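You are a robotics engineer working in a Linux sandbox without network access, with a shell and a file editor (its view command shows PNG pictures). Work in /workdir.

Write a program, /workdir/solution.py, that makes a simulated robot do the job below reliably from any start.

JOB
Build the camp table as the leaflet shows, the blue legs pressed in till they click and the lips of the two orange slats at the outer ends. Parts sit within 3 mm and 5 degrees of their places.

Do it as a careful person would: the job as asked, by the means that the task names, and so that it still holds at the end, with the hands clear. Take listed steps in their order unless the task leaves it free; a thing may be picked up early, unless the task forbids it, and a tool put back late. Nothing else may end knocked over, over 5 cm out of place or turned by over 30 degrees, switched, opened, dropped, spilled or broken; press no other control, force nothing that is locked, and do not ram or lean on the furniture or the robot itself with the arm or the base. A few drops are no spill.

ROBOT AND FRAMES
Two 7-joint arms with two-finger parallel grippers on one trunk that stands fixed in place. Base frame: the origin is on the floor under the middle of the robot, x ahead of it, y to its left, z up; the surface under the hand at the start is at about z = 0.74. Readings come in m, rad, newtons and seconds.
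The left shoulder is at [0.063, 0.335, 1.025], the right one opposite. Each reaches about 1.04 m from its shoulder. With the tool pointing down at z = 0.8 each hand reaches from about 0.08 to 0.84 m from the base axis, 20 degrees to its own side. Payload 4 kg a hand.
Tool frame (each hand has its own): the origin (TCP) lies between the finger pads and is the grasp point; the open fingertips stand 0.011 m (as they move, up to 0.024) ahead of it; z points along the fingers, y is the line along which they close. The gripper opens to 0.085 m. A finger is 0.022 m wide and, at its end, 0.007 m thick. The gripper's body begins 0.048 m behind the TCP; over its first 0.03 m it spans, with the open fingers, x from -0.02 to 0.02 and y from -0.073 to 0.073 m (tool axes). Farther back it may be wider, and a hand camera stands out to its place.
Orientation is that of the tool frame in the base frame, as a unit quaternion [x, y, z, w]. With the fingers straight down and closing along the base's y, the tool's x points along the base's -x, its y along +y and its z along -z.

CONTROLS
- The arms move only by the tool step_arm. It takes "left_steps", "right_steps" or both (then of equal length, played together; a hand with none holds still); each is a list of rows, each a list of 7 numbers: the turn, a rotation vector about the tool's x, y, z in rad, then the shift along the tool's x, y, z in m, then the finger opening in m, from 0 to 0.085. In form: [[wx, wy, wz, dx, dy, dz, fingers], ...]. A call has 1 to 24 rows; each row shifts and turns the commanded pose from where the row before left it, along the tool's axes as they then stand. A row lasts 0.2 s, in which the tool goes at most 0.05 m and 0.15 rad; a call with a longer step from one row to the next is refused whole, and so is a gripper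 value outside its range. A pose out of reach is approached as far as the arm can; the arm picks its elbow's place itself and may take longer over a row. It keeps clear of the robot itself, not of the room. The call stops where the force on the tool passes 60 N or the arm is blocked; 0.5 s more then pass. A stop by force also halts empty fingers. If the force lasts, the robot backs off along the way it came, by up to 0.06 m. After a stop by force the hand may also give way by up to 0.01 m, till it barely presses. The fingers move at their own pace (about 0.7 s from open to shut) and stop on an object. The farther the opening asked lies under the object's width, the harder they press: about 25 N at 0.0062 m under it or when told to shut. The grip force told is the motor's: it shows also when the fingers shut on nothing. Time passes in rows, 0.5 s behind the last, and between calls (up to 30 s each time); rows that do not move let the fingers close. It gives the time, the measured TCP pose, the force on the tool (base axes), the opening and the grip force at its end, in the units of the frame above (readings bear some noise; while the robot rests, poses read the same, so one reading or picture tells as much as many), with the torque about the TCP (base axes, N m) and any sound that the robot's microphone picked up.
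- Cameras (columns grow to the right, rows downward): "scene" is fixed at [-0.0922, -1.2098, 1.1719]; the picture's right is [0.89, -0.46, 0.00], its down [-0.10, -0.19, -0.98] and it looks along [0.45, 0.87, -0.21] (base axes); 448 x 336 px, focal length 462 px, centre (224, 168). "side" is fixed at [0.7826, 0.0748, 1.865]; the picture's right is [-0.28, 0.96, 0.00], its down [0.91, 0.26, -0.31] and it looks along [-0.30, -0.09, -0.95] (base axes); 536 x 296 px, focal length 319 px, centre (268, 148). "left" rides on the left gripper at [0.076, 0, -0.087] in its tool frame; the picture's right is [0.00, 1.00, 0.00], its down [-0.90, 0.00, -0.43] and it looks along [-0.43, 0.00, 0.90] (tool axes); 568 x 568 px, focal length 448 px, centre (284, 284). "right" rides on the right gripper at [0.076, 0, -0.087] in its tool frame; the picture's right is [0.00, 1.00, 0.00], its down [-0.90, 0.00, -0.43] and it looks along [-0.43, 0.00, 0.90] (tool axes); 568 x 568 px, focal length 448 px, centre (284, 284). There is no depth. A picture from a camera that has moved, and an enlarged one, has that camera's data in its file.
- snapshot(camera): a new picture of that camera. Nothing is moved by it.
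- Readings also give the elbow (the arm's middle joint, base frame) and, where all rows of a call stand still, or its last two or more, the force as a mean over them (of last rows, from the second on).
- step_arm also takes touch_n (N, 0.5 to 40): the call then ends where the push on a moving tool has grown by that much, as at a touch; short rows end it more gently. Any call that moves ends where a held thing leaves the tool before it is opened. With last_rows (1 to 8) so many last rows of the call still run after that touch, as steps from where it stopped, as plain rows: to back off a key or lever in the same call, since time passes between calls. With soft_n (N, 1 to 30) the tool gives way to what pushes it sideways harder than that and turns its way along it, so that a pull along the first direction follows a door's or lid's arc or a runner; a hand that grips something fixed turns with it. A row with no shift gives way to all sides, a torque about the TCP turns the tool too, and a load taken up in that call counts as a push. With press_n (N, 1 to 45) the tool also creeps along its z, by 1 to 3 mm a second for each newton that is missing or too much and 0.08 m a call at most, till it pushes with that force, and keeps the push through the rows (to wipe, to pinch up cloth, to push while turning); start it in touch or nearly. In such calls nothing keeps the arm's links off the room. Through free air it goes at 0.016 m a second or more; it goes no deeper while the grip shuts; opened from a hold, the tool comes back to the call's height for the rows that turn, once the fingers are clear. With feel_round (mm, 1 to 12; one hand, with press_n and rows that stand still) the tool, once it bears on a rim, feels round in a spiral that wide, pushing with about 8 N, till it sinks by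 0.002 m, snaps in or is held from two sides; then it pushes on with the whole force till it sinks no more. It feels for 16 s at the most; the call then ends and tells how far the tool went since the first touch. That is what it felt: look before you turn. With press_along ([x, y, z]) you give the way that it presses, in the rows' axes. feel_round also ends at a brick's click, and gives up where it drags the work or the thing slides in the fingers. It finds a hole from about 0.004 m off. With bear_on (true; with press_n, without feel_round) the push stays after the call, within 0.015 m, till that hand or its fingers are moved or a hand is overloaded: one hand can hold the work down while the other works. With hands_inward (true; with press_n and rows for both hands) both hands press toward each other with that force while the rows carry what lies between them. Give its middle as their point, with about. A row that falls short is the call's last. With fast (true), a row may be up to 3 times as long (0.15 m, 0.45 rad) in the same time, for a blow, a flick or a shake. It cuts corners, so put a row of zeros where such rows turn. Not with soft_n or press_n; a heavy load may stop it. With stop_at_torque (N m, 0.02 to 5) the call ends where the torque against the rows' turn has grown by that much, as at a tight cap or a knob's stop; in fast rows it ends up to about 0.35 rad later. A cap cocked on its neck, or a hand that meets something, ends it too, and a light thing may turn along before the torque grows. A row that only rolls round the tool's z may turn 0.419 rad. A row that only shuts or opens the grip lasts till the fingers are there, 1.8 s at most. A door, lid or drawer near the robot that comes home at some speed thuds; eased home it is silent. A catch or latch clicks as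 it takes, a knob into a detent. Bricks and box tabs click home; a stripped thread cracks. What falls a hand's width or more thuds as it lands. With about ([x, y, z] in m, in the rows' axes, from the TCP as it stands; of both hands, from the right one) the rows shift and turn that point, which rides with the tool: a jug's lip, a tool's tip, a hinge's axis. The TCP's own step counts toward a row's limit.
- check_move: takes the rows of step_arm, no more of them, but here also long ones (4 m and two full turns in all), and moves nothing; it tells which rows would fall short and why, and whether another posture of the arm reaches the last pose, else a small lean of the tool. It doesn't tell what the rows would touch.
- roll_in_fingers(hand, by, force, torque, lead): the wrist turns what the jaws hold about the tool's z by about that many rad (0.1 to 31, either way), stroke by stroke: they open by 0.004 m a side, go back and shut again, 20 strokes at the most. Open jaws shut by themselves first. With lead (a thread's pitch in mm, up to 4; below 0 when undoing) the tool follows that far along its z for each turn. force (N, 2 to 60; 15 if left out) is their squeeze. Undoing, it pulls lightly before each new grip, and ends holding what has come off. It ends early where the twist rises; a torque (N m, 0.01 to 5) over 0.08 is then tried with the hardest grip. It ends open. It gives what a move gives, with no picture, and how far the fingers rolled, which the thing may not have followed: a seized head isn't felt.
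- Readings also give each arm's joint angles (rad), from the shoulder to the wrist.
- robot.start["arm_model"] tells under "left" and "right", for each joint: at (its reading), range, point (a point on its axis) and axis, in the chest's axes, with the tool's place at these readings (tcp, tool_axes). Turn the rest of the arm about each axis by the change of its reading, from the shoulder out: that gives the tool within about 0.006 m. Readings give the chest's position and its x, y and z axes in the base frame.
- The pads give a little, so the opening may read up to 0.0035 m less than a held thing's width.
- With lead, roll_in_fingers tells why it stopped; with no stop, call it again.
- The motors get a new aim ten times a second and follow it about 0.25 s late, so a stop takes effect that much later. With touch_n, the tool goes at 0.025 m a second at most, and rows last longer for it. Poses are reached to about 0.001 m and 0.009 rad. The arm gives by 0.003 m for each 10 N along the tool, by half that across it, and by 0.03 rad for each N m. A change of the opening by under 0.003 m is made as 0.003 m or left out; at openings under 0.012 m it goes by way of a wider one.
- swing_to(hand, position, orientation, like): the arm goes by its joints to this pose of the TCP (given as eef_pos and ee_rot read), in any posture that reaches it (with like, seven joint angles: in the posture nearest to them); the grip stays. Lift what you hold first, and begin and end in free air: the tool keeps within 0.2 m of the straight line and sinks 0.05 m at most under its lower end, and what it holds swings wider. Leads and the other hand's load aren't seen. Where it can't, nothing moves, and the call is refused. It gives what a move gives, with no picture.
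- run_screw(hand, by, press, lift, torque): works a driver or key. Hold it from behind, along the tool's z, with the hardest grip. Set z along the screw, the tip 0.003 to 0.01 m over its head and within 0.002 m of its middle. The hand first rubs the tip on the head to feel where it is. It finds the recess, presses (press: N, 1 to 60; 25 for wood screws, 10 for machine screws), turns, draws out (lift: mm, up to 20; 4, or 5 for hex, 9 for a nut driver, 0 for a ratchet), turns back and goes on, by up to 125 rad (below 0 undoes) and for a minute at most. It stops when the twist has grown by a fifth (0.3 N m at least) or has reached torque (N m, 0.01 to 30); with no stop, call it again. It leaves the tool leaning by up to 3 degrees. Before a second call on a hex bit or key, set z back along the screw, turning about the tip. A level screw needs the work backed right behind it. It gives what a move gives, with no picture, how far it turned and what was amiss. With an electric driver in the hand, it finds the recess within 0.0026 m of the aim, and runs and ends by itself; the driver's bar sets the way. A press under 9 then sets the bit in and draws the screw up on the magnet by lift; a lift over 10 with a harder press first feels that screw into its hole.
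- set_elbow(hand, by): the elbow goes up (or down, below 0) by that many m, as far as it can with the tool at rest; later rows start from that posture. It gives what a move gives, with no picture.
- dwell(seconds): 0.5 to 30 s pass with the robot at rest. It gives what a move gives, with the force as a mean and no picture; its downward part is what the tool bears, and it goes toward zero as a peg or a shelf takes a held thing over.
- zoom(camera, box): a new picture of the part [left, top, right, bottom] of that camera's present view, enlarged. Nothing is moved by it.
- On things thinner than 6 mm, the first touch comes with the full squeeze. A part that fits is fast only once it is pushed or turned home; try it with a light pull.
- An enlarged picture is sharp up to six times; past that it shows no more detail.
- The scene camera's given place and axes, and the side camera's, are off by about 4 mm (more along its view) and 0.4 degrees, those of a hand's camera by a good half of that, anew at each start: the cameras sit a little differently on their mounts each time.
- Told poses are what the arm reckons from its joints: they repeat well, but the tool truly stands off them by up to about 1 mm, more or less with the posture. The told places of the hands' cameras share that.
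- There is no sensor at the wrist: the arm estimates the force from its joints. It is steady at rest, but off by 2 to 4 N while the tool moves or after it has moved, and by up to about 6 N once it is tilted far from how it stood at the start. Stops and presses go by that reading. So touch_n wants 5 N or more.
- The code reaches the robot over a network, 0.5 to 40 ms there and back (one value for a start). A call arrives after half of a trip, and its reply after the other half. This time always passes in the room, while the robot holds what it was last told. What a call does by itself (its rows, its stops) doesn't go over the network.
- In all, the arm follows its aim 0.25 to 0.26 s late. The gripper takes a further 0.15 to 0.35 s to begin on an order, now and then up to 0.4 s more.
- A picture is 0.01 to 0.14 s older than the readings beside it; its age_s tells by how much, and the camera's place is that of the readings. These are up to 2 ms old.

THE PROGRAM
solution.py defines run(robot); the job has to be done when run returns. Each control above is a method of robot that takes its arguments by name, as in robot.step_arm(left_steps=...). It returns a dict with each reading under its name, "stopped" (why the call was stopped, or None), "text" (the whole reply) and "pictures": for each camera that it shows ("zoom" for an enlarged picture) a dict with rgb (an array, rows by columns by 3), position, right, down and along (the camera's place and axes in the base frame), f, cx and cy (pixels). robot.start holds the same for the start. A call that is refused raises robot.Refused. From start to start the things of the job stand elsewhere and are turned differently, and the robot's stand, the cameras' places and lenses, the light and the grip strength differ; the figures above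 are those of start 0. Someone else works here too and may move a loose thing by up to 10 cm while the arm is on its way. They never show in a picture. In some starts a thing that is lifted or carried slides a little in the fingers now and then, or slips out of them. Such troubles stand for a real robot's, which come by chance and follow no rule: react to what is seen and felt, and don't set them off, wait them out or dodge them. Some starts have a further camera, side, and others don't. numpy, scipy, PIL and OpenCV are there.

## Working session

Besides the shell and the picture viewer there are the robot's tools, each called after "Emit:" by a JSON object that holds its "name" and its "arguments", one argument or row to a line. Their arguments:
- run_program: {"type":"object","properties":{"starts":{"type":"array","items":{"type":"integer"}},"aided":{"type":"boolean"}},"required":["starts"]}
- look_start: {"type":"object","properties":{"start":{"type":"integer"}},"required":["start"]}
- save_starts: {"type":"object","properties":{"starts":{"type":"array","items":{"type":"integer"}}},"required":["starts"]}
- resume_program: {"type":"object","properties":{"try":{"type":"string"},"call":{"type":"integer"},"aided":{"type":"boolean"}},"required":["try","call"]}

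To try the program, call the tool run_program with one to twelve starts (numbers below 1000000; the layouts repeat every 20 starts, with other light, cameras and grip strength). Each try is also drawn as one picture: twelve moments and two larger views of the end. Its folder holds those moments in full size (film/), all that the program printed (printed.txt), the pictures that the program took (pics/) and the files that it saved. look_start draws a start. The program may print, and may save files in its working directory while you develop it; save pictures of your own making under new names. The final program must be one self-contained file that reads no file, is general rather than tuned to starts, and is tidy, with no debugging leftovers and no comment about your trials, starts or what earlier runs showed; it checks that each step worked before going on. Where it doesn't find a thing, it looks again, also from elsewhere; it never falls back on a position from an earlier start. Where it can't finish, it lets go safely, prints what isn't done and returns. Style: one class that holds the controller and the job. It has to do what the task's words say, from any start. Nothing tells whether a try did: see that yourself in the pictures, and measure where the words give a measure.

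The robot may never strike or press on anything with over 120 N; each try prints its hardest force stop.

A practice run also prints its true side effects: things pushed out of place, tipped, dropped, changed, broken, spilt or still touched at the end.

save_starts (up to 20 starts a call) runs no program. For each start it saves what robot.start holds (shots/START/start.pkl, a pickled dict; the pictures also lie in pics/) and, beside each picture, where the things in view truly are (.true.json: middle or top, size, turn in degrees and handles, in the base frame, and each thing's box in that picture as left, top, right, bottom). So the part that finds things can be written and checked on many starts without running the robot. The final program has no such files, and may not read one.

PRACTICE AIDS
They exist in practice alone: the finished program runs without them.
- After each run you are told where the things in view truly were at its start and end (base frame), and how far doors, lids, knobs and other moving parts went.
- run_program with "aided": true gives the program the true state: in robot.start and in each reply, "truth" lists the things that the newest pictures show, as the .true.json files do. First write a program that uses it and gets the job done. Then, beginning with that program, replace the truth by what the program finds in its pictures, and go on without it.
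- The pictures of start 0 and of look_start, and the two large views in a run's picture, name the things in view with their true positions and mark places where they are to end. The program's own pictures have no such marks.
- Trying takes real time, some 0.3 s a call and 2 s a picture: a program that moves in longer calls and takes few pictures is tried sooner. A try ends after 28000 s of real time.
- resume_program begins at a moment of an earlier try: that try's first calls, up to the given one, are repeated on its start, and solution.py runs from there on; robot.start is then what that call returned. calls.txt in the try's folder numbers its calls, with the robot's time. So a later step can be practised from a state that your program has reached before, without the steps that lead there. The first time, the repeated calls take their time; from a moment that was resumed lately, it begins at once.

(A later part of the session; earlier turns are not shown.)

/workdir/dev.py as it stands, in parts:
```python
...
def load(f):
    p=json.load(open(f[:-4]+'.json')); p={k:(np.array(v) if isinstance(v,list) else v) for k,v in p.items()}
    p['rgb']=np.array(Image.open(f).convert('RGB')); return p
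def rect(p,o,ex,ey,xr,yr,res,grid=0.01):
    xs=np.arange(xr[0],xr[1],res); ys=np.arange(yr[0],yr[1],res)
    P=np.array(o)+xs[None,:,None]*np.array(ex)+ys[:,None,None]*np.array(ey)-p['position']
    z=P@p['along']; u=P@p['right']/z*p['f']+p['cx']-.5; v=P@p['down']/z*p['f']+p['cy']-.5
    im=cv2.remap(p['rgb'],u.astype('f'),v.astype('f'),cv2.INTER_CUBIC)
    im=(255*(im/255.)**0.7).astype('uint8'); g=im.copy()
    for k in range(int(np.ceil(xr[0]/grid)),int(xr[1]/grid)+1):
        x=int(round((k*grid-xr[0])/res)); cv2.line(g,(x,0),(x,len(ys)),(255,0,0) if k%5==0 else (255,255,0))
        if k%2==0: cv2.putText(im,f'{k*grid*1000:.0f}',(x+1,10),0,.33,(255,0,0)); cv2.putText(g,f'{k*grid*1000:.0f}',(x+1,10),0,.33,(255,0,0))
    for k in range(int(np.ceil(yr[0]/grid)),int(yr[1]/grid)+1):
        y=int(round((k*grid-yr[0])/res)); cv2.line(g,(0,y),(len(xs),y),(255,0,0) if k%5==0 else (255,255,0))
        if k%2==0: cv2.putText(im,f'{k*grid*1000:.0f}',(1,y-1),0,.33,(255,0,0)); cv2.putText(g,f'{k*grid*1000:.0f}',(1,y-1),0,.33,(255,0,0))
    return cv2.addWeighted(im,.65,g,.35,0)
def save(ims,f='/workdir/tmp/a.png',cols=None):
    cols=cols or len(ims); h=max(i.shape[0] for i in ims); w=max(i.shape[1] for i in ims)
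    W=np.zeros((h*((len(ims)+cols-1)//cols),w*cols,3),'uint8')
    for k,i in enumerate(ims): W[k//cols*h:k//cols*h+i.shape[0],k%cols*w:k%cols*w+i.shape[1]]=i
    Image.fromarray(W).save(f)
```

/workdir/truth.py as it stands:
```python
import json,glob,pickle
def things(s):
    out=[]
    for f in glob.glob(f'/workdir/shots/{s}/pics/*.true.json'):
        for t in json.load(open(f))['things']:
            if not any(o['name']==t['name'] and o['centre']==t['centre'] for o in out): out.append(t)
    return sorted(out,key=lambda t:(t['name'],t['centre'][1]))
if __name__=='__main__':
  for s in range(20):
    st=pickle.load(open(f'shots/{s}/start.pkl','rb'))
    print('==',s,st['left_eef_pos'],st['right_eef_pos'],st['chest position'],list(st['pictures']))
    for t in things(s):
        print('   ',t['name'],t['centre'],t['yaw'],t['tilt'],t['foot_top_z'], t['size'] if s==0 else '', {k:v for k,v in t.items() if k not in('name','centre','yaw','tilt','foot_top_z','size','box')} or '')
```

View /workdir/tmp/m.png

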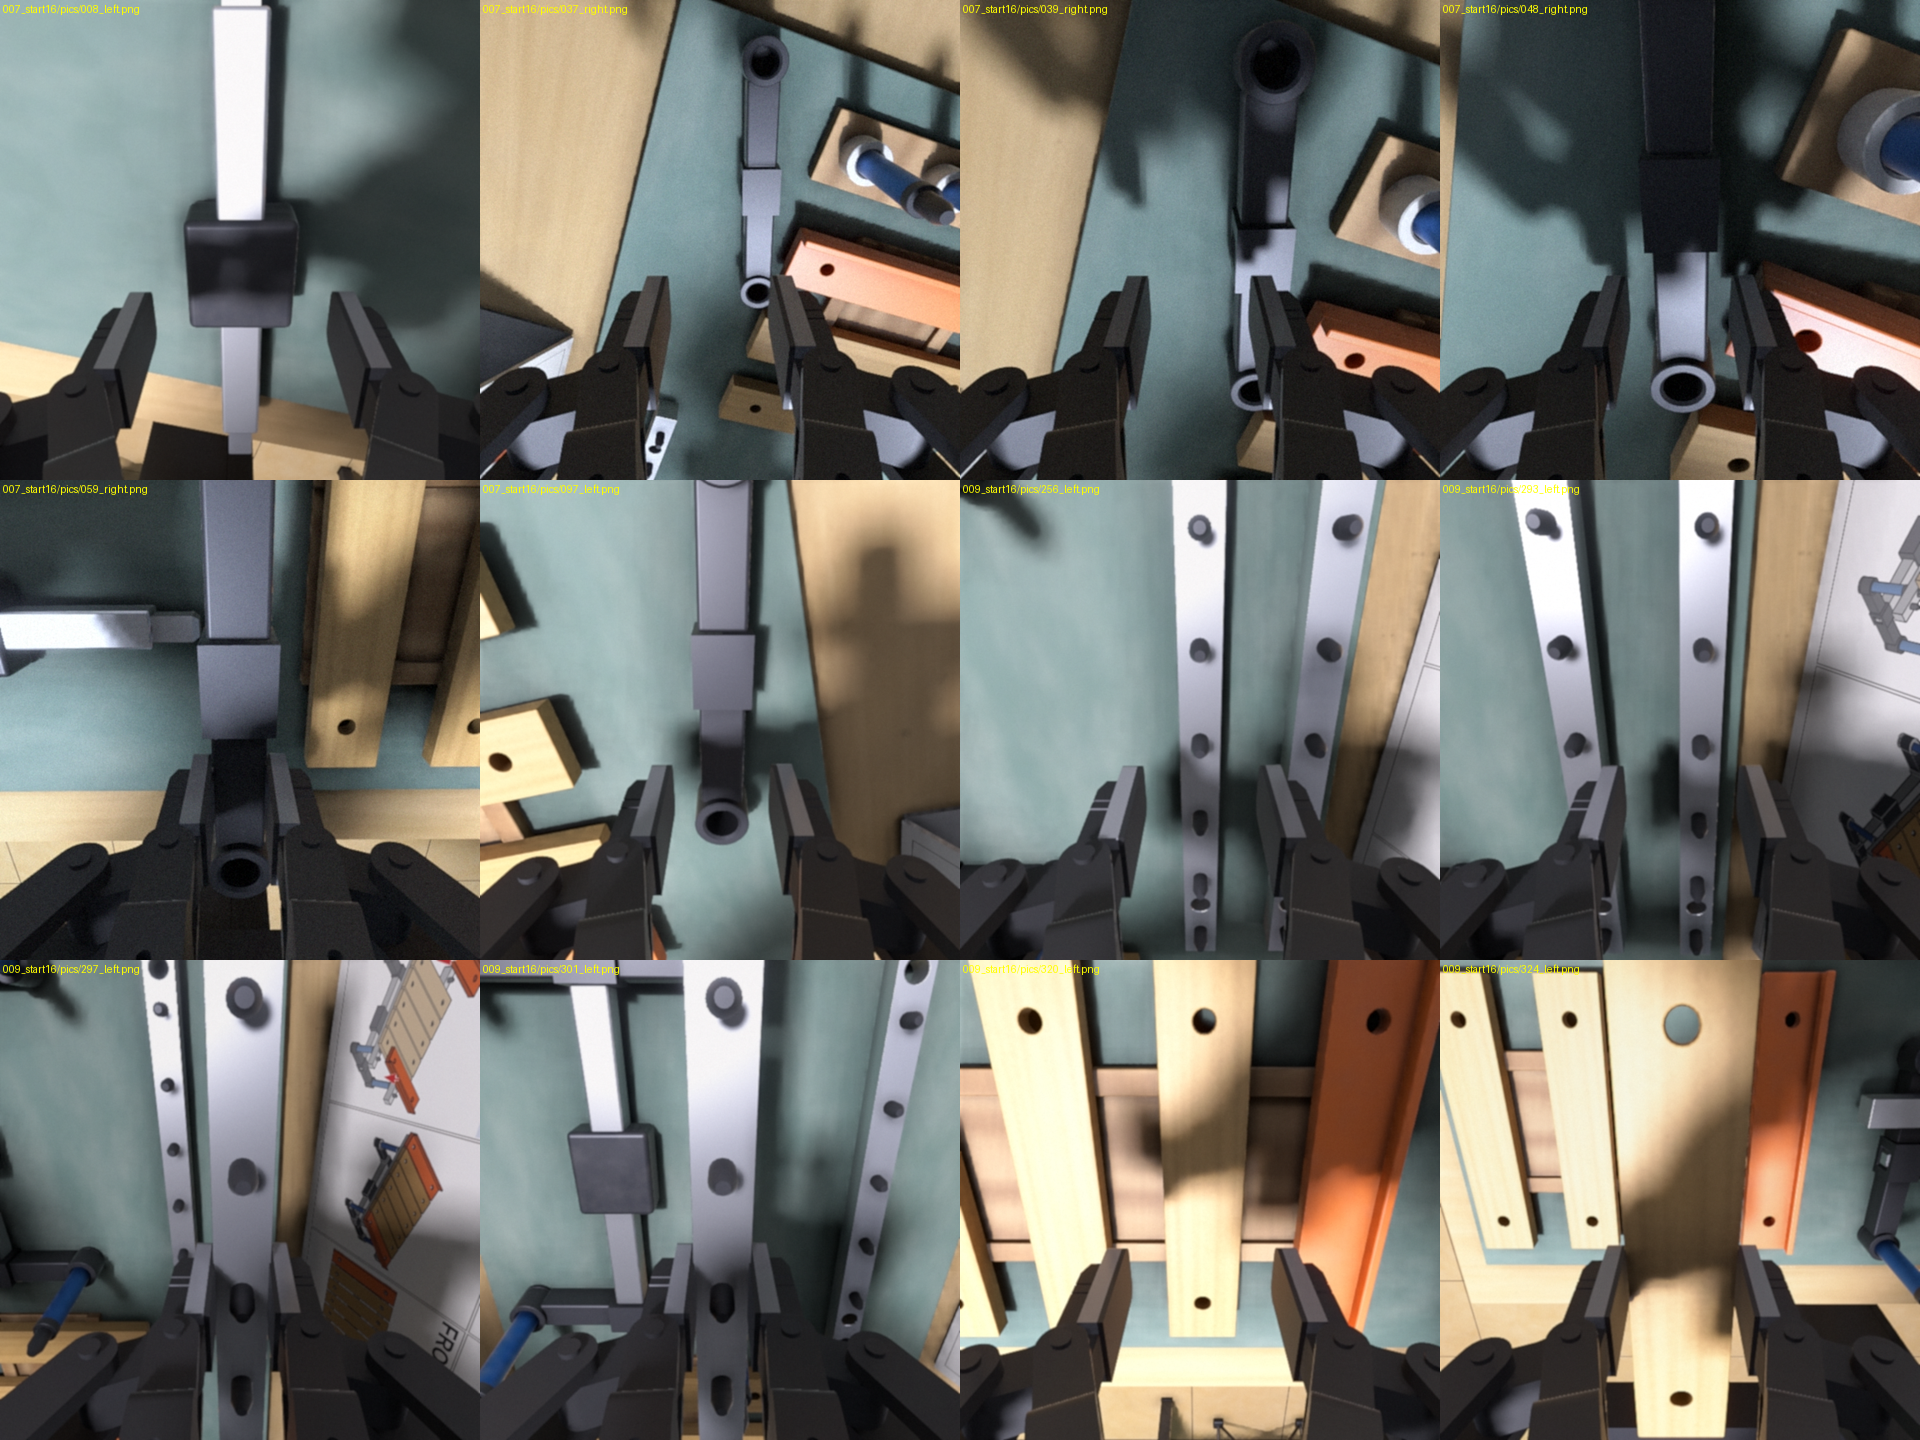

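```bash
mkdir -p /workdir/src; cd /workdir; cat > src/a_geometry.py <<'E'
"""Builds the camp table with two arms, guided by the two hand cameras.

Every part is a small 3-D model whose edges are fitted to the pictures. Poses
are 4 x 4 matrices in the base frame; lengths are in metres.
"""
import itertools
from functools import lru_cache
from types import SimpleNamespace

import cv2
import numpy as np
from scipy import fft, ndimage
from scipy.spatial import ConvexHull
from scipy.spatial.transform import Rotation

HANDS = ("left", "right")
UP = np.array([0.0, 0.0, 1.0])
DEG = np.pi / 180
MM = 0.001

# Measures of the kit.
SKID_AT = 0.105          # skid from the spine's middle
SOCKET_AT = 0.070        # socket from the skid's middle
PEG_PITCH = 0.042
LEG_FOOT = -0.008        # a clicked leg's foot over the skid's axis
RAIL_OVER_FOOT = 0.089   # a seated rail's axis over the leg's foot
SLAT_OVER_RAIL = 0.015
MAT_THICKNESS = 0.015
RACK_HEIGHT = 0.008      # a stored slat's underside over the mat
CUP_HEIGHT = 0.010       # a stored leg's foot over the mat


# ---------------------------------------------------------------- poses

def shift(x=0.0, y=0.0, z=0.0):
    pose = np.eye(4)
    pose[:3, 3] = x, y, z
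    return pose


def turn(axis, angle):
    pose = np.eye(4)
    pose[:3, :3] = Rotation.from_euler(axis, angle).as_matrix()
    return pose


def nudge(delta):
    """The pose of a shift and a rotation vector."""
    pose = shift(*delta[:3])
    pose[:3, :3] = Rotation.from_rotvec(delta[3:]).as_matrix()
    return pose


def inverse(pose):
    return np.linalg.inv(pose)


def apply(pose, points):
    return points @ pose[:3, :3].T + pose[:3, 3]


def moved(pose, offset):
    return shift(*offset) @ pose


def unit(vectors):
    return vectors / (np.linalg.norm(vectors, axis=-1, keepdims=True) + 1e-12)


def wrap(angle, period=2 * np.pi):
    return (angle + period / 2) % period - period / 2


def heading(pose):
    return np.arctan2(pose[1, 0], pose[0, 0])


def distance(a, b):
    return np.linalg.norm(a[:3, 3] - b[:3, 3])


def angle_between(a, b):
    return Rotation.from_matrix(a[:3, :3].T @ b[:3, :3]).magnitude()


def level(pose):
    """The upright frame with the same place and heading."""
    return shift(*pose[:3, 3]) @ turn("z", heading(pose))


def pointing_down(place, yaw, lean=0.0):
    """A tool pose with its camera toward yaw, the fingers leaning that way."""
    return shift(*place) @ turn("z", yaw) @ turn("y", -lean) @ turn("x", np.pi)


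# ---------------------------------------------------------------- shapes

def block(x, y, z, paint="plain"):
    """A box, from its (low, high) ranges or half sizes."""
    spans = [np.sort(s) if np.ndim(s) else (-s, s) for s in (x, y, z)]
    corners = np.array(list(itertools.product(*spans))) * MM
    edges = [(a, b) for a, b in itertools.combinations(corners, 2) if np.sum(a != b) == 1]
    return SimpleNamespace(corners=corners, edges=edges, rings=[], cones=[], paint=paint)


def post(x, z, radii, paint="plain"):
    """An upright cylinder or cone."""
    rings = [np.array([x, height, radius]) * MM for height, radius in zip(z, radii)]
    corners = np.vstack([ring_points(ring, 12)[0] for ring in rings])
    return SimpleNamespace(corners=corners, edges=[], rings=rings, cones=[rings], paint=paint)


def hull(corners, edges=(), paint="plain"):
    corners = np.array(corners, float) * MM
    return SimpleNamespace(corners=corners, edges=[corners[list(e)] for e in edges],
                           rings=[], cones=[], paint=paint)


def ring_points(ring, count):
    x, z, radius = ring
    a = (np.arange(count) + 0.5) * 2 * np.pi / count
    zero = np.zeros(count)
    return (np.c_[x + radius * np.cos(a), radius * np.sin(a), zero + z],
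            np.c_[-np.sin(a), np.cos(a), zero])


def line_points(a, b, spacing=1.5 * MM, most=40):
    count = int(np.clip(np.linalg.norm(b - a) / spacing, 3, most))
    along = (np.arange(count)[:, None] + 0.5) / count
    return a + along * (b - a), np.tile(unit(b - a), (count, 1))


def skin_points(surface, spacing):
    """Points spread over a convex hull's triangles."""
    points = []
    for a, b, c in surface.points[surface.simplices]:
        n = int(max(np.linalg.norm(d) for d in (a - b, b - c, c - a)) / spacing) + 1
        points += [(i * a + j * b + (n - i - j) * c) / n
                   for i in range(n + 1) for j in range(n + 1 - i)]
    points = np.array(points)
    return points[np.unique(np.round(points / (0.6 * spacing)), axis=0, return_index=True)[1]]


def make_shape(solids, rims=(), lines=(), spacing=5 * MM):
    """Joins convex solids, the rims of round holes and further lines into a model."""
    hulls = [ConvexHull(s.corners) for s in solids]
    rings = [r for s in solids for r in s.rings] + [np.array(r) * MM for r in rims]
    edges = [e for s in solids for e in s.edges] + [np.array(e) * MM for e in lines]
    samples = [line_points(a, b) for a, b in edges]
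    samples += [ring_points(r, int(np.clip(r[2] / (0.25 * MM), 10, 32))) for r in rings]
    samples = samples or [(np.zeros((0, 3)), np.zeros((0, 3)))]
    skins = [skin_points(h, spacing) for h in hulls]
    corners = np.vstack([s.corners for s in solids])
    return SimpleNamespace(
        planes=[np.unique(np.round(h.equations, 6), axis=0) for h in hulls],
        points=np.vstack([p for p, _ in samples]), tangents=np.vstack([t for _, t in samples]),
        cones=[c for s in solids for c in s.cones], corners=corners,
        skin=np.vstack(skins + [corners]), radius=np.linalg.norm(corners, axis=1).max(),
        paint=np.concatenate([[s.paint] * len(k) for s, k in zip(solids, skins)]))


def spine_shape():
    solids = [block(24.6, 21.6, 11.6)]
    for side in (-1, 1):
        solids += [block((side * 24.6, side * 94), 8.8, 8.8),
                   block((side * 94, side * 114.5), 6, 6)]
    return make_shape(solids)


def skid_shape():
    solids, rims, mouth = [block(14, 11, 12)], [], []
    for side in (-1, 1):
        solids += [block((side * 14, side * 62), 8.8, (-11.8, 9.8)),
                   post(side * 70, (-12, 12), (12, 12))]
        rims.append((side * 70, 12, 8.5))
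        square = [(x, side * 11, z) for x, z in ((-7.5, -7.5), (7.5, -7.5), (7.5, 7.5), (-7.5, 7.5))]
        mouth += [(square[i - 1], square[i]) for i in range(4)]
    return make_shape(solids, rims, mouth)


def leg_shape():
    return make_shape([post(0, (0, 74), (7, 7), "blue"), post(0, (74, 80), (7.5, 7.5)),
                       post(0, (80, 92), (5, 5)), post(0, (92, 97), (5, 2.8))])


def rail_shape():
    solids = [block(146, 9, 9)]
    for x in range(-126, 127, 42):
        solids += [post(x, (9, 16.5), (4.1, 4.1)), post(x, (16.5, 21), (4.1, 2.2))]
    return make_shape(solids, [(x, z, 5.4) for x in (-105, 105) for z in (-9, 9)])


def slat_shape(paint, lip):
    solids = [block(95, 19, 6, paint)] + [block(95, (14, 19), (6, 15), paint)] * lip
    return make_shape(solids, [(x, z, 4.6) for x in (-70, 70) for z in (-6, 6)])


def fingertip(opening):
    """How far the fingertips stand ahead of the TCP."""
    return np.sqrt(0.05715 ** 2 - (opening / 2 - 0.0049) ** 2) - 0.0327


@lru_cache(maxsize=None)
def hand_shape(opening_mm):
    """The gripper with its camera and wrist, in the tool's frame."""
    h, t = opening_mm / 2, fingertip(opening_mm * MM) / MM
    solids = [block(20, 40, (-100, -52)), block((-55, 40), 38, (-125, -85)),
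              block((40, 98), 14, (-122, -85)), block((-40, 78), 46, (-180, -125)),
              block(44, 44, (-310, -180))]
    for side in (-1, 1):
        def prism(half_width, outline):
            return hull([(x, side * y, z) for x in (-half_width, half_width) for y, z in outline])
        solids += [block(11, (side * h, side * (h + 7)), (t - 37.5, t)),
                   prism(11, [(h + 7, t - 5), (h + 13.5, t - 7), (h + 19, t - 40), (h + 7, t - 40)]),
                   prism(15, [(h + 2, t - 38), (h + 19, t - 34), (h + 30, t - 47), (h + 2, t - 62)]),
                   prism(20, [(h + 2, t - 52), (h + 26, t - 45), (62 + h / 4, -72),
                              (62 + h / 4, -97), (min(h + 2, 20), -97)])]
    return make_shape(solids, spacing=7 * MM)


@lru_cache(maxsize=None)
def pads_shape(opening_mm):
    h, t = opening_mm / 2, fingertip(opening_mm * MM) / MM
    return make_shape([block(11, (side * h, side * (h + 7)), (t - 37.5, t)) for side in (-1, 1)])


SHAPES = {"spine": spine_shape(), "skid": skid_shape(), "leg": leg_shape(), "rail": rail_shape(),
          "bamboo": slat_shape("bamboo", 0), "orange": slat_shape("orange", 1)}


def body(shape, pose):
    return SimpleNamespace(shape=shape, pose=pose)


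def solids_of(bodies):
    """The planes of all convex solids, and where each solid's planes begin."""
    groups = [planes @ inverse(b.pose) for b in bodies for planes in b.shape.planes]
    return np.vstack(groups), np.cumsum([0] + [len(g) for g in groups[:-1]])


def gap(points, solids):
    """A lower bound of the distance from the points to the solids."""
    planes, starts = solids
    depth = points @ planes[:, :3].T + planes[:, 3]
    return np.maximum.reduceat(depth, starts, axis=1).min()


def hidden(points, eye, solids):
    """Which points the solids hide from the eye."""
    planes, starts = solids
    here = points @ planes[:, :3].T + planes[:, 3] + 0.3 * MM
    there = planes[:, :3] @ eye + planes[:, 3] + 0.3 * MM
    cross = here / (here - there + 1e-12)
    enter = np.where(here > 0, np.where(there > 0, 2.0, cross), 0.0)
    leave = np.where((here <= 0) & (there > 0), cross, 1.0)
    return (np.maximum.reduceat(enter, starts, axis=1)
            < np.minimum.reduceat(leave, starts, axis=1)).any(axis=1)

E
cat > src/b_vision.py <<'E'

# ---------------------------------------------------------------- pictures

def blurred(image, sigma):
    return cv2.GaussianBlur(image, (0, 0), sigma)


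def camera_pose(picture):
    pose = shift(*picture["position"])
    axes = np.array([picture[k] for k in ("right", "down", "along")], float).T
    pose[:3, :3] = Rotation.from_matrix(axes).as_matrix()
    return pose


def make_view(picture, pose, cover):
    """Prepares a picture taken from the camera pose; cover is what rides in front of it."""
    rgb = np.asarray(picture["rgb"], np.float32)
    smooth = blurred(rgb, 0.8)
    gx, gy = (cv2.Sobel(smooth, cv2.CV_32F, dx, 1 - dx, scale=1 / 8) for dx in (1, 0))
    c, s = (gx * gx - gy * gy).mean(axis=2), (2 * gx * gy).mean(axis=2)
    slope = np.hypot(c, s) ** 0.5
    floor = 2.0 * np.median(slope) + 0.015 * blurred(rgb.mean(axis=2), 3)
    ridge = np.maximum(slope - blurred(slope, 2.5), 0)
    strength = ridge ** 2 / (ridge ** 2 + floor ** 2) / (slope ** 2 + 1e-6)
    return SimpleNamespace(
        rgb=rgb, pose=pose, eye=pose[:3, 3], f=picture["f"], cover=cover,
        centre=np.array([picture["cx"], picture["cy"]]) - 0.5, size=np.array(rgb.shape[1::-1]),
        gradient=np.dstack([gx, gy]), floor=floor, edges={0: np.dstack([c * strength, s * strength])})


def edge_field(view, sigma):
    """Edge strength times the doubled edge angle's cosine and sine, spread by sigma."""
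    if sigma not in view.edges:
        view.edges[sigma] = blurred(view.edges[0], sigma) * max(1.0, 0.85 * sigma)
    return view.edges[sigma]


def project(view, points):
    local = (points - view.eye) @ view.pose[:3, :3]
    depth = np.maximum(local[..., 2], 1e-3)
    return local[..., :2] / depth[..., None] * view.f + view.centre, depth


def inside(view, pixels, margin=3):
    return ((pixels >= margin) & (pixels < view.size - 1 - margin)).all(axis=-1)


def sample(image, pixels):
    """Bilinear values at a two-dimensional array of pixels."""
    pixels = pixels.astype(np.float32)
    layers = np.atleast_3d(image)
    return np.dstack([cv2.remap(np.ascontiguousarray(layers[..., i:i + 3]), pixels, None,
                                cv2.INTER_LINEAR) for i in range(0, layers.shape[2], 3)])


def edge_points(thing, eye):
    """Points and tangents of a body's edges, with the outlines of its round solids."""
    shape = thing.shape
    samples = [(shape.points, shape.tangents)]
    seen_from = apply(inverse(thing.pose), eye)
    for (x, z0, r0), (_, z1, r1) in shape.cones:
        dx, dy = seen_from[0] - x, seen_from[1]
        ratio = (r0 + (r1 - r0) * (seen_from[2] - z0) / (z1 - z0)) / (np.hypot(dx, dy) + 1e-9)
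        for side in (-1, 1) if abs(ratio) < 1 else ():
            a = np.arctan2(dy, dx) + side * np.arccos(ratio)
            ends = [np.array([x + r * np.cos(a), r * np.sin(a), z]) for z, r in ((z0, r0), (z1, r1))]
            samples.append(line_points(*ends))
    return (apply(thing.pose, np.vstack([p for p, _ in samples])),
            np.vstack([t for _, t in samples]) @ thing.pose[:3, :3].T)


def in_sight(view, points, blockers):
    seen = inside(view, project(view, points)[0])
    if seen.any():
        seen[seen] = ~hidden(points[seen], view.eye, solids_of(blockers))
    return seen


def outline(view, bodies, others, frame):
    """The bodies' visible edge pixels, their normals, and how they move with the frame."""
    points, tangents = map(np.vstack, zip(*(edge_points(b, view.eye) for b in bodies)))
    seen = in_sight(view, points, [*bodies, *others, *view.cover])
    seen &= np.linalg.norm(np.cross(unit(points - view.eye), tangents), axis=1) > 0.25
    points, tangents = points[seen], tangents[seen]
    pixels, depth = project(view, points)
    axes = view.pose[:3, :3].T
    lens = (view.f * axes[None, :2] - (pixels - view.centre)[:, :, None] * axes[2]) / depth[:, None, None]
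    along = unit(np.einsum("nij,nj->ni", lens, tangents))
    lever = points - frame[:3, 3]
    motion = np.stack([np.broadcast_to(a, lever.shape) for a in frame[:3, :3].T]
                      + [np.cross(a, lever) for a in frame[:3, :3].T], axis=2)
    return SimpleNamespace(view=view, pixels=pixels, normals=along[:, ::-1] * (1, -1),
                           motion=lens @ motion)


def edge_agreement(trace, deltas, sigma):
    """Summed edge strength under an outline, for each trial motion."""
    pixels = trace.pixels + (deltas @ trace.motion.reshape(-1, 6).T).reshape(len(deltas), -1, 2)
    field = cv2.remap(edge_field(trace.view, sigma), pixels.astype(np.float32), None, cv2.INTER_LINEAR)
    nx, ny = trace.normals.T
    return np.clip(field[..., 0] * (nx * nx - ny * ny) + field[..., 1] * (2 * nx * ny), 0, 1).sum(axis=1)


def edge_offsets(trace, reach):
    """How far along each normal the nearest clear edge lies, and how clear it is."""
    steps = np.arange(-reach - 0.5, reach + 0.6, 0.5)
    gradient = sample(trace.view.gradient, trace.pixels[:, None] + steps[:, None] * trace.normals[:, None])
    nx, ny = (n[:, None, None] for n in trace.normals.T)
    across = np.sqrt(((gradient[..., :3] * nx + gradient[..., 3:] * ny) ** 2).mean(axis=2))
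    along = np.sqrt(((gradient[..., :3] * ny - gradient[..., 3:] * nx) ** 2).mean(axis=2))
    floor = 1.5 * sample(trace.view.floor, trace.pixels[:, None])[..., 0]
    middle, before, after = across[:, 1:-1], across[:, :-2], across[:, 2:]
    clear = np.maximum(middle - along[:, 1:-1], 0) ** 2
    clear = clear / (clear + floor ** 2) * ((middle >= before) & (middle > after))
    offset = steps[1:-1] + 0.25 * (after - before) / np.maximum(2 * middle - before - after, 1e-6)
    best = np.argmax(clear * np.exp(-0.5 * (steps[1:-1] / reach) ** 2), axis=1)
    rows = np.arange(len(best))
    return np.clip(offset[rows, best], -reach, reach), clear[rows, best]


def fit(bodies, views, spread, frame, others=()):
    """Finds the rigid motion that lays the bodies' edges on those in the views.

    spread gives the doubt about shift (mm) and turn (degrees) along the frame's
    axes. The result has the motion, the share of edge points that found an edge,
    and their number.
    """
    spread = np.maximum(spread, 1e-3) * np.repeat([MM, DEG], 3)
    prior = np.diag(spread ** -2.0)
    random = np.random.default_rng(0)

    def motion(delta):
        return frame @ nudge(delta) @ inverse(frame)

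    def traces(delta):
        placed = [body(b.shape, motion(delta) @ b.pose) for b in bodies]
        found = [outline(v, placed, others, frame @ shift(*delta[:3])) for v in views]
        return [t for t in found if len(t.pixels) >= 8]

    def across(found):
        return np.vstack([np.einsum("ni,nij->nj", t.normals, t.motion) for t in found])

    best, elite = np.zeros(6), np.zeros((1, 6))
    found = traces(best)
    if not found:
        return SimpleNamespace(motion=np.eye(4), share=0.0, count=0)
    doubt = np.sqrt(np.mean((across(found) * spread) ** 2) * 6)
    levels = [s for s in (6, 4, 2.5, 1.5) if s < 0.45 * doubt] + [1.0, 0.7]
    for index, sigma in enumerate(levels):
        slopes = across(found)
        scatter = np.linalg.inv(prior * 2 + slopes.T @ slopes / len(slopes) / (0.7 * sigma) ** 2)
        for repeat in range(2):
            if index == repeat == 0:
                trials = random.normal(size=(1500, 6)) * spread
            else:
                trials = (elite[random.integers(len(elite), size=300)]
                          + random.normal(size=(300, 6)) @ np.linalg.cholesky(scatter).T)
            trials = np.vstack([elite, trials])
            score = sum(edge_agreement(t, trials - best, sigma) for t in found) / len(slopes)
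            score -= 0.002 * ((trials / spread) ** 2).sum(axis=1)
            elite = trials[np.argsort(-score)[:max(6, 24 - 6 * index)]]
        best = elite[0]
        found = traces(best) or found
    for reach in (2.5, 2.0, 1.5):
        slopes = across(found)
        offset, clear = map(np.concatenate, zip(*(edge_offsets(t, reach) for t in found)))
        step = np.zeros(6)
        for _ in range(4):
            weight = 0.5 * clear / (1 + ((offset - slopes @ step) / 0.7) ** 2)
            step = np.linalg.solve(prior + (slopes.T * weight) @ slopes,
                                   (slopes.T * weight) @ offset - prior @ best)
        share = np.mean(clear * np.exp(-0.5 * (offset - slopes @ step) ** 2))
        best = best + step
        found = traces(best) or found
    return SimpleNamespace(motion=motion(best), share=share, count=len(slopes))

E
cat > vt.py <<'E'
import sys,glob,json,time,types,numpy as np,cv2
from dev import load,save
from truth import things
src=''.join(open(f).read() for f in sorted(glob.glob('/workdir/src/*.py')))
exec(compile(src,'sol','exec'),globals())
np.set_printoptions(suppress=True,linewidth=200,precision=3)
MOUNT=np.eye(4); MOUNT[:3,3]=[.076,0,-.087]
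def draw(view,bodies,others=(),scale=1,crop=None,col=(255,0,0),im=None,gamma=.7):
    if im is None: im=cv2.resize((255*(view.rgb/255)**gamma).astype('uint8'),None,fx=scale,fy=scale,interpolation=cv2.INTER_CUBIC)
    for b in bodies:
        t=outline(view,[b],[o for o in list(bodies)+list(others) if o is not b],b.pose)
        for u in t.pixels:
            x,y=np.round((u+.5)*scale-.5).astype(int); im[y:y+(2 if scale>1 else 1),x:x+(2 if scale>1 else 1)]=col
    return im
E
python3 - <<'E'
import json,pickle,numpy as np
from scipy.spatial.transform import Rotation as R
np.set_printoptions(suppress=True,precision=4)
for s in (0,1,2,7):
  st=pickle.load(open(f'/workdir/shots/{s}/start.pkl','rb'))
  for h in('left','right'):
    p=st['pictures'][h]; Rt=R.from_quat(st[h+'_ee_rot']).as_matrix()
    print(Rt.T@(np.array(p['position'])-st[h+'_eef_pos']),Rt.T@p['along'],Rt.T@p['right'],st[h+'_opening'])
E
```

```text
[ 0.0753  0.0006 -0.0876] [-0.4315  0.0007  0.9021] [-0.0003  1.     -0.001 ] 0.0851
[ 0.0759 -0.0004 -0.0865] [-0.4318  0.0008  0.902 ] [ 0.0004  1.     -0.0009] 0.0851
[ 0.0753 -0.0001 -0.0872] [-0.4306  0.0008  0.9026] [ 0.0004  1.     -0.0007] 0.0851
[ 0.0757 -0.0006 -0.0869] [-0.4296 -0.0004  0.903 ] [-0.0004  1.      0.0002] 0.0851
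[ 0.0757  0.0006 -0.0877] [-0.4295 -0.0008  0.9031] [-0.0007  1.      0.0006] 0.0852
[ 0.0748 -0.0002 -0.0866] [-0.4288 -0.0012  0.9034] [-0.0017  1.      0.0005] 0.0852
[ 0.0752  0.0002 -0.0875] [-0.43   -0.0005  0.9029] [0.0001 1.     0.0005] 0.0852
[ 0.0755 -0.0009 -0.0869] [-0.4292 -0.0005  0.9032] [-0.0006  1.      0.0002] 0.0852
```

```bash
cd /workdir; cat >> vt.py <<'E'
a_=np.arcsin(.430); MOUNT[:3,:3]=np.array([[0,1,0],[-np.cos(a_),0,-np.sin(a_)],[-np.sin(a_),0,np.cos(a_)]]).T
def view_of(f,w=85,mount=None):
    p=load(f); tool=camera_pose(p)@inverse(MOUNT)
    v=make_view(p,tool@(MOUNT if mount is None else mount),[body(hand_shape(w),tool)]); v.tool=tool; v.pic=p; return v
def mask_of(v):
    u=np.stack(np.meshgrid(np.arange(0,568,2),np.arange(0,568,2)),-1).reshape(-1,2)
    d=np.c_[(u-v.centre)/v.f,np.ones(len(u))]@v.pose[:3,:3].T
    return cv2.resize(hidden(v.eye+d,v.eye,solids_of(v.cover)).reshape(284,284).astype('uint8'),(568,568),interpolation=0)
E
ls runs/004_start0/pics/*.png; python3 - <<'E'
from vt import *
ims=[]
for f,w in (('runs/010_start42/pics/000_right.png',85),('runs/009_start16/pics/320_left.png',50),('runs/009_start16/pics/324_left.png',38),('runs/009_start16/pics/297_left.png',18),('runs/008_start16/pics/217_right.png',14),('runs/008_start16/pics/153_left.png',0)):
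    v=view_of(f,w); m=mask_of(v); v.cover=[]
    im=draw(v,[body(pads_shape(w),v.tool)],gamma=.5)
    c,_=cv2.findContours(m,cv2.RETR_LIST,cv2.CHAIN_APPROX_NONE); cv2.drawContours(im,c,-1,(0,255,0)); ims.append(im[250:])
save(ims,cols=3)
E
```

```text
runs/004_start0/pics/000_left.png
runs/004_start0/pics/000_right.png
runs/004_start0/pics/000_scene.png
runs/004_start0/pics/000_side.png
runs/004_start0/pics/044_right.png
runs/004_start0/pics/048_right.png
runs/004_start0/pics/049_left.png
runs/004_start0/pics/051_right.png
runs/004_start0/pics/052_left.png
runs/004_start0/pics/054_right.png
runs/004_start0/pics/055_left.png
runs/004_start0/pics/058_right.png
runs/004_start0/pics/059_left.png
runs/004_start0/pics/061_right.png
runs/004_start0/pics/062_left.png
runs/004_start0/pics/065_right.png
```

View /workdir/tmp/a.png

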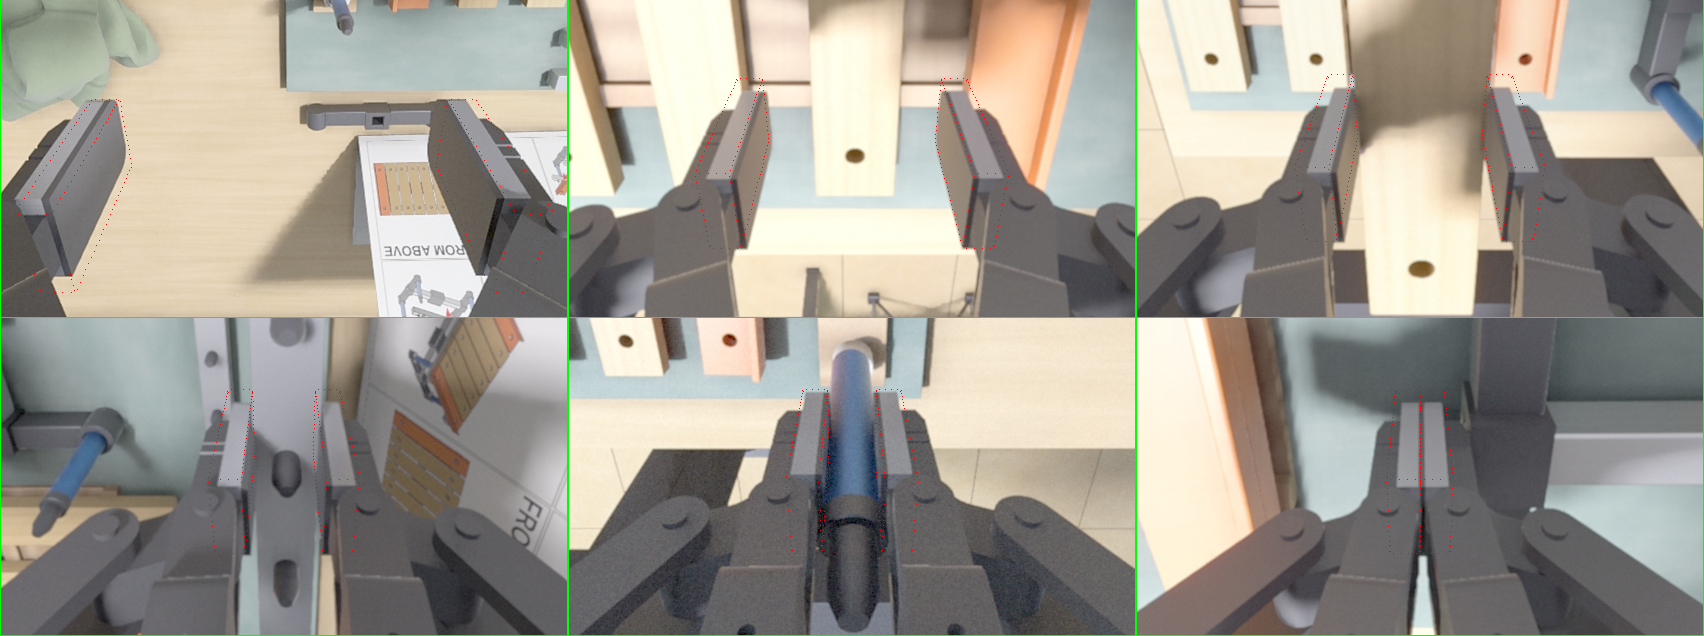

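```bash
cd /workdir; python3 - <<'E'
import re
s=open('src/a_geometry.py').read()
old=s[s.index('@lru_cache(maxsize=None)\ndef hand_shape'):s.index('SHAPES = {')]
new='''def pads(opening_mm):
    h, t = opening_mm / 2, fingertip(opening_mm * MM) / MM
    return [block(11, (side * h, side * (h + 6.5)), (t - 37.5, t)) for side in (-1, 1)]


def fingers(opening_mm):
    h, t = opening_mm / 2, fingertip(opening_mm * MM) / MM
    sections = [(11, [(h + 6, t - 4), (h + 13.5, t - 6), (h + 20, t - 40), (h + 6, t - 40)]),
                (14, [(h, t - 37), (h + 19, t - 32), (h + 30, t - 47), (h + 2, t - 66)]),
                (20, [(h + 1, t - 52), (h + 26, t - 42), (62 + h / 4, -70), (62 + h / 4, -97),
                      (min(h + 1, 20), -97)])]
    return pads(opening_mm) + [
        hull([(x, side * y, z) for x in (-half_width, half_width) for y, z in section])
        for side in (-1, 1) for half_width, section in sections]


@lru_cache(maxsize=None)
def fingers_shape(opening_mm):
    return make_shape(fingers(opening_mm), spacing=50 * MM)


@lru_cache(maxsize=None)
def hand_shape(opening_mm):
    """The gripper with its camera and wrist, in the tool's frame."""
    return make_shape(fingers(opening_mm) + [
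        block(20, 40, (-100, -48)), block((-55, 40), 38, (-125, -85)),
        block((40, 98), 14, (-122, -85)), block((-40, 78), 46, (-180, -125)),
        block(44, 44, (-310, -180))], spacing=7 * MM)


'''
s=s.replace(old,new).replace('''def hull(corners, edges=(), paint="plain"):
    corners = np.array(corners, float) * MM
    return SimpleNamespace(corners=corners, edges=[corners[list(e)] for e in edges],
                           rings=[], cones=[], paint=paint)''','''def hull(corners, edges=()):
    corners = np.array(corners, float) * MM
    return SimpleNamespace(corners=corners, edges=[corners[list(e)] for e in edges],
                           rings=[], cones=[], paint="plain")''')
open('src/a_geometry.py','w').write(s)
s=open('vt.py').read().replace('hand_shape(w)','fingers_shape(w)'); open('vt.py','w').write(s)
E
python3 - <<'E'
from vt import *
ims=[]
P=make_shape(pads(85))
for f in sorted(glob.glob('runs/010_start4[23]/pics/00[4-6]_right.png'))[::2]+['runs/010_start50/pics/000_left.png']:
    v=view_of(f,85); v.cover=[]
    r=fit([body(P,v.tool)],[v],[2.5,2.5,2.5,.3,.3,.3],v.pose)
    print(r.share,r.count,(inverse(v.pose)@r.motion@v.pose)[:3,3]*1000)
    im=draw(v,[body(P,r.motion@v.tool)],scale=4,gamma=.5)
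    ims.append(np.hstack([im[335*4:560*4,:140*4],im[335*4:560*4,420*4:]]))
save(ims[:2],cols=2)
E
```

```text
0.5676569521782 258 [-2.036 -1.759  3.058]
0.6051757583730603 258 [0.494 0.824 1.655]
```

View /workdir/tmp/a.png

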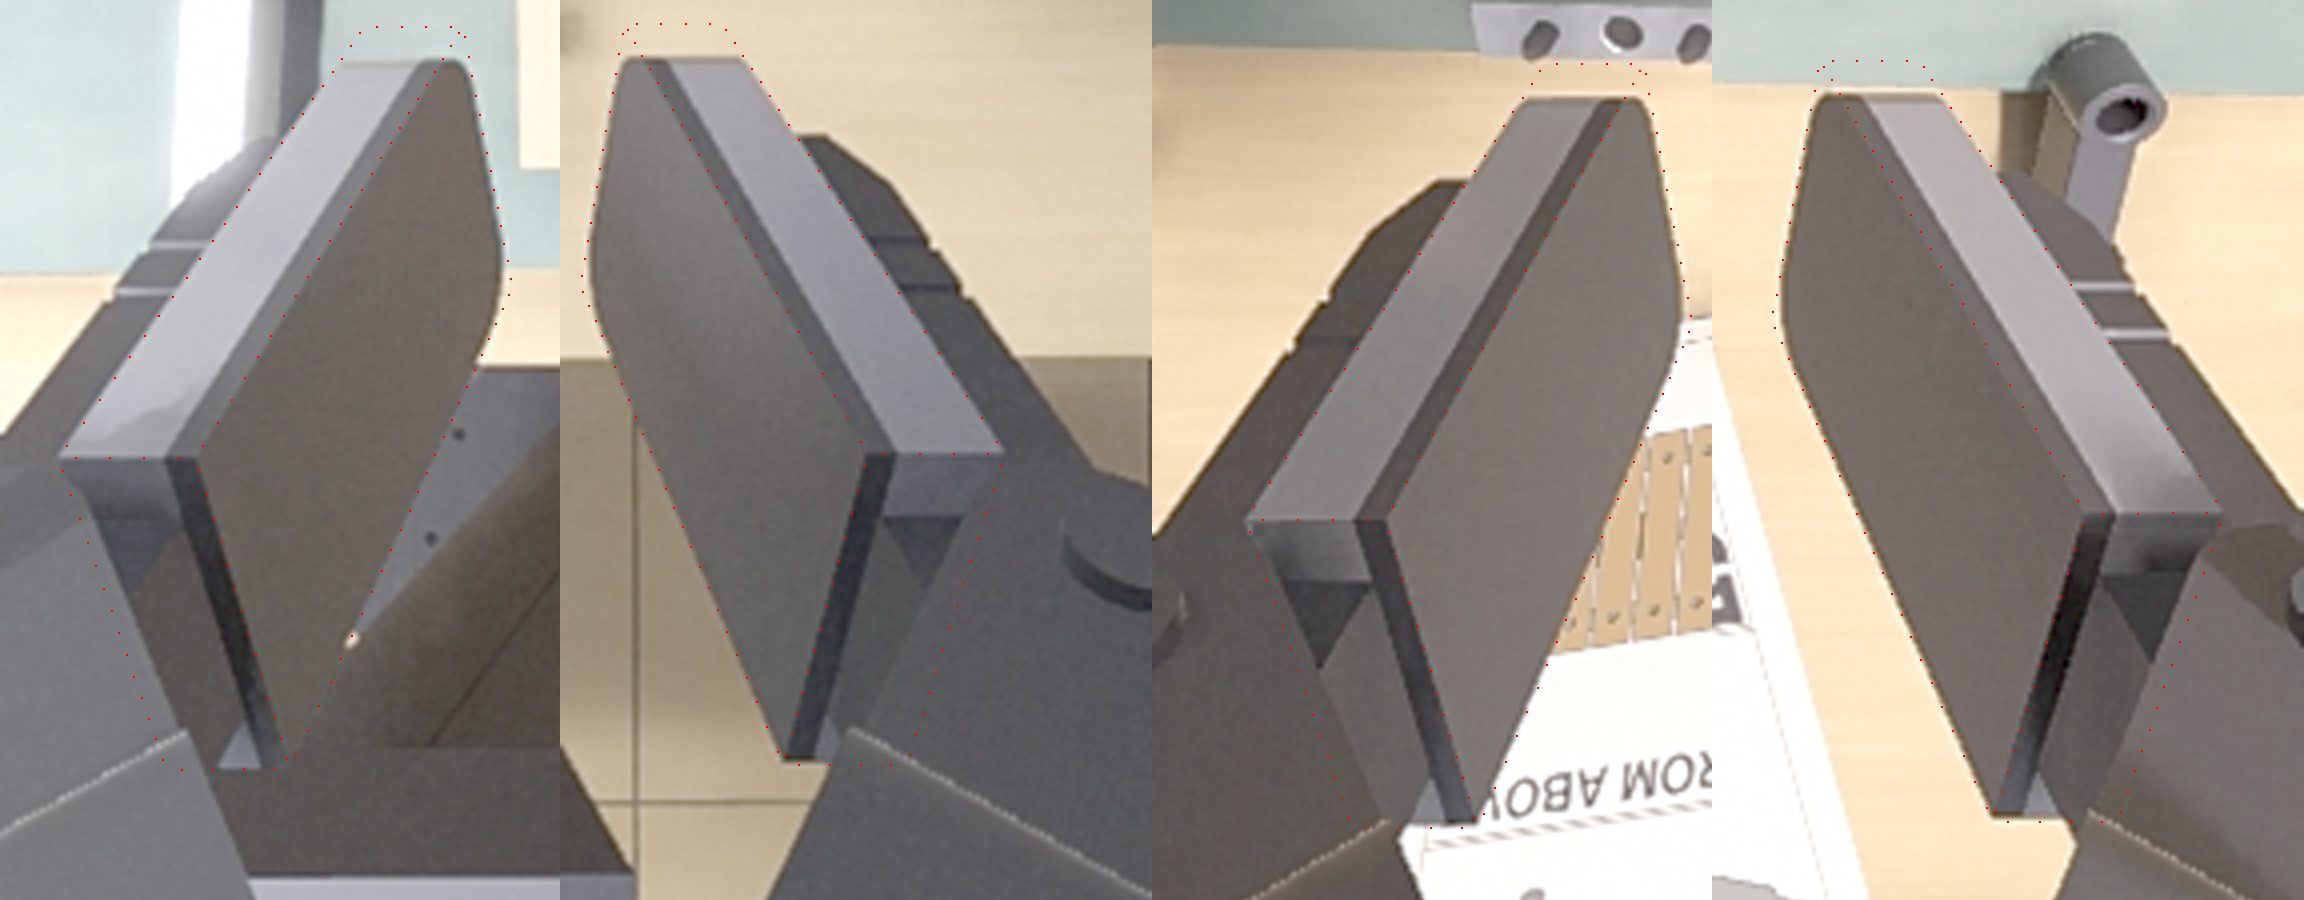

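```bash
cd /workdir; cat > tmp/padfit.py <<'E'
import sys; sys.path.insert(0,'/workdir')
from vt import *
def model(q):
    h=42.55+q[0]; t=fingertip(.085)/MM+q[1]; r=q[2]; rear=fingertip(.085)/MM-37.5; rub=q[3]; th=q[4]; w=q[5]; L=[]
    for s in(-1,1):
        arc=lambda sx,a,y:(sx*(w-r+r*np.cos(a)),s*y,t-r+r*np.sin(a))
        for sx in(-1,1):
            L.append(((sx*w,s*h,rear+2),(sx*w,s*h,t-r)))
        L+=[((-w+r,s*h,t),(w-r,s*h,t)),((-w,s*h,rear),(w,s*h,rear)),((w,s*(h+rub),rear),(w,s*(h+rub),t-r)),((w,s*(h+th),rear),(w,s*(h+th),t-r)),
            ((w,s*h,rear),(w,s*(h+th),rear)),(arc(1,.6,h+.5),arc(1,.6,h+th-.5)),((-w,s*h,rear),(-w,s*(h+rub),rear))]
    sh=make_shape([block(1,1,(-300,-299))],lines=L); sh.points=sh.points[36:]; sh.tangents=sh.tangents[36:]
    return sh
files=sorted(glob.glob('/workdir/shots/*/pics/*_left.png')+glob.glob('/workdir/shots/*/pics/*_right.png'))
V=[view_of(f) for f in files]
for v in V: v.cover=[]
q=np.array([0,0,5,1.4,6.5,11.])
for it in range(3):
    sh=model(q); H=np.zeros((6,6)); g=np.zeros(6); D=[];S=[]
    for v in V:
        r=fit([body(sh,v.tool)],[v],[2.5,2.5,2.5,.3,.3,.3],v.pose); S.append(r.share)
        T=r.motion@v.tool; M=inverse(v.tool)@inverse(r.motion)@v.pose
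        D.append(np.r_[(M[:3,3]-MOUNT[:3,3])*1000,np.degrees(Rotation.from_matrix(M[:3,:3]@MOUNT[:3,:3].T).as_rotvec())])
        t=outline(v,[body(sh,T)],[],v.pose)
        if len(t.pixels)!=len(sh.points): continue
        off,cl=edge_offsets(t,2.5); w=cl/(1+(off/1.)**2)
        Jq=np.array([((project(v,apply(T,model(q+np.eye(6)[k]*.001).points))[0]-t.pixels)*t.normals).sum(1)/.001 for k in range(6)]).T
        Jp=np.einsum('ni,nij->nj',t.normals,t.motion)*np.repeat([MM,DEG],3)
        A=(Jp.T*w)@Jp+np.diag(1/np.array([2.5]*3+[.3]*3)**2); B=(Jp.T*w)@Jq
        H+=(Jq.T*w)@Jq-B.T@np.linalg.solve(A,B); g+=(Jq.T*w)@off-B.T@np.linalg.solve(A,(Jp.T*w)@off)
    D=np.array(D); print(q,'share',np.mean(S),np.min(S),'mean',D.mean(0),'std',D.std(0))
    H[0,0]+=1e6
    q=q+np.linalg.solve(H+np.eye(6)*5,g)
print(q); print(np.round(D,1)[:40:2])
E
time python3 tmp/padfit.py
```

```text
Traceback (most recent call last):
  File "/workdir/tmp/padfit.py", line 26, in <module>
    Jq=np.array([((project(v,apply(T,model(q+np.eye(6)[k]*.001).points))[0]-t.pixels)*t.normals).sum(1)/.001 for k in range(6)]).T
                   ~~~~~~~~~~~~~~~~~~~~~~~~~~~~~~~~~~~~~~~~~~~~~~~~~~~~~~~~^~~~~~~~~
ValueError: operands could not be broadcast together with shapes (226,2) (228,2) 

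real	0m2.937s
user	0m2.420s
sys	0m0.717s
```

```bash
cd /workdir; sed -i 's/q=np.array(\[0,0,5,1.4,6.5,11.\])/q=np.array([0,0.013,5.21,1.4,6.53,11.02])/' tmp/padfit.py; time python3 tmp/padfit.py
```

```text
[ 0.     0.013  5.21   1.4    6.53  11.02 ] share 0.7607508590424831 0.700206395425074 mean [-0.236 -0.185 -0.458  0.003 -0.051  0.023] std [1.39  1.209 2.28  0.108 0.065 0.127]
[ 0.    -0.196  4.91   1.517  6.608 10.905] share 0.7794995190687478 0.7158691593726794 mean [-0.262 -0.144 -0.522  0.014 -0.024  0.035] std [1.396 1.222 2.291 0.118 0.075 0.131]
[ 0.    -0.218  4.883  1.523  6.614 10.893] share 0.7805152929925436 0.7162731410047788 mean [-0.266 -0.14  -0.526  0.016 -0.023  0.036] std [1.396 1.224 2.29  0.119 0.075 0.13 ]
[ 0.    -0.218  4.884  1.523  6.614 10.892]
[[-0.5  1.9 -0.4  0.2  0.  -0.2]
 [ 0.1 -1.4 -0.7  0.1  0.1  0.1]
 [-0.4 -0.2 -0.6  0.1 -0.2 -0. ]
 [-1.5  0.4 -3.4  0.1 -0.1  0.1]
 [-1.1 -1.   0.   0.3  0.1 -0. ]
 [-0.3 -0.  -0.9  0.  -0.2 -0.1]
 [ 1.5  0.6 -2.5 -0.1 -0.   0.1]
 [ 2.5 -0.8 -2.6 -0.  -0.1  0.1]
 [ 3.6 -0.4 -2.4 -0.  -0.2  0.2]
 [ 0.5  2.2  0.8 -0.1  0.1 -0.1]
 [ 0.2 -1.6 -4.2 -0.1 -0.   0.1]
 [ 1.8  1.2 -1.1 -0.  -0.1  0.2]
 [-2.4 -3.1  3.4  0.2  0.   0.1]
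 [-0.9 -1.6  1.7 -0.1  0.1  0.1]
 [ 0.8  0.6  0.8 -0.1 -0.1 -0. ]
 [-1.   1.  -1.   0.1  0.  -0.1]
 [ 1.  -2.2 -0.  -0.1  0.   0.1]
 [-1.1 -0.3  2.3 -0.2 -0.1  0.1]
 [-2.6 -0.4  6.3 -0.1 -0.   0.3]
 [-1.6 -1.9 -2.4  0.  -0.   0.2]]
real	0m8.124s
user	0m12.473s
sys	0m1.320s
```

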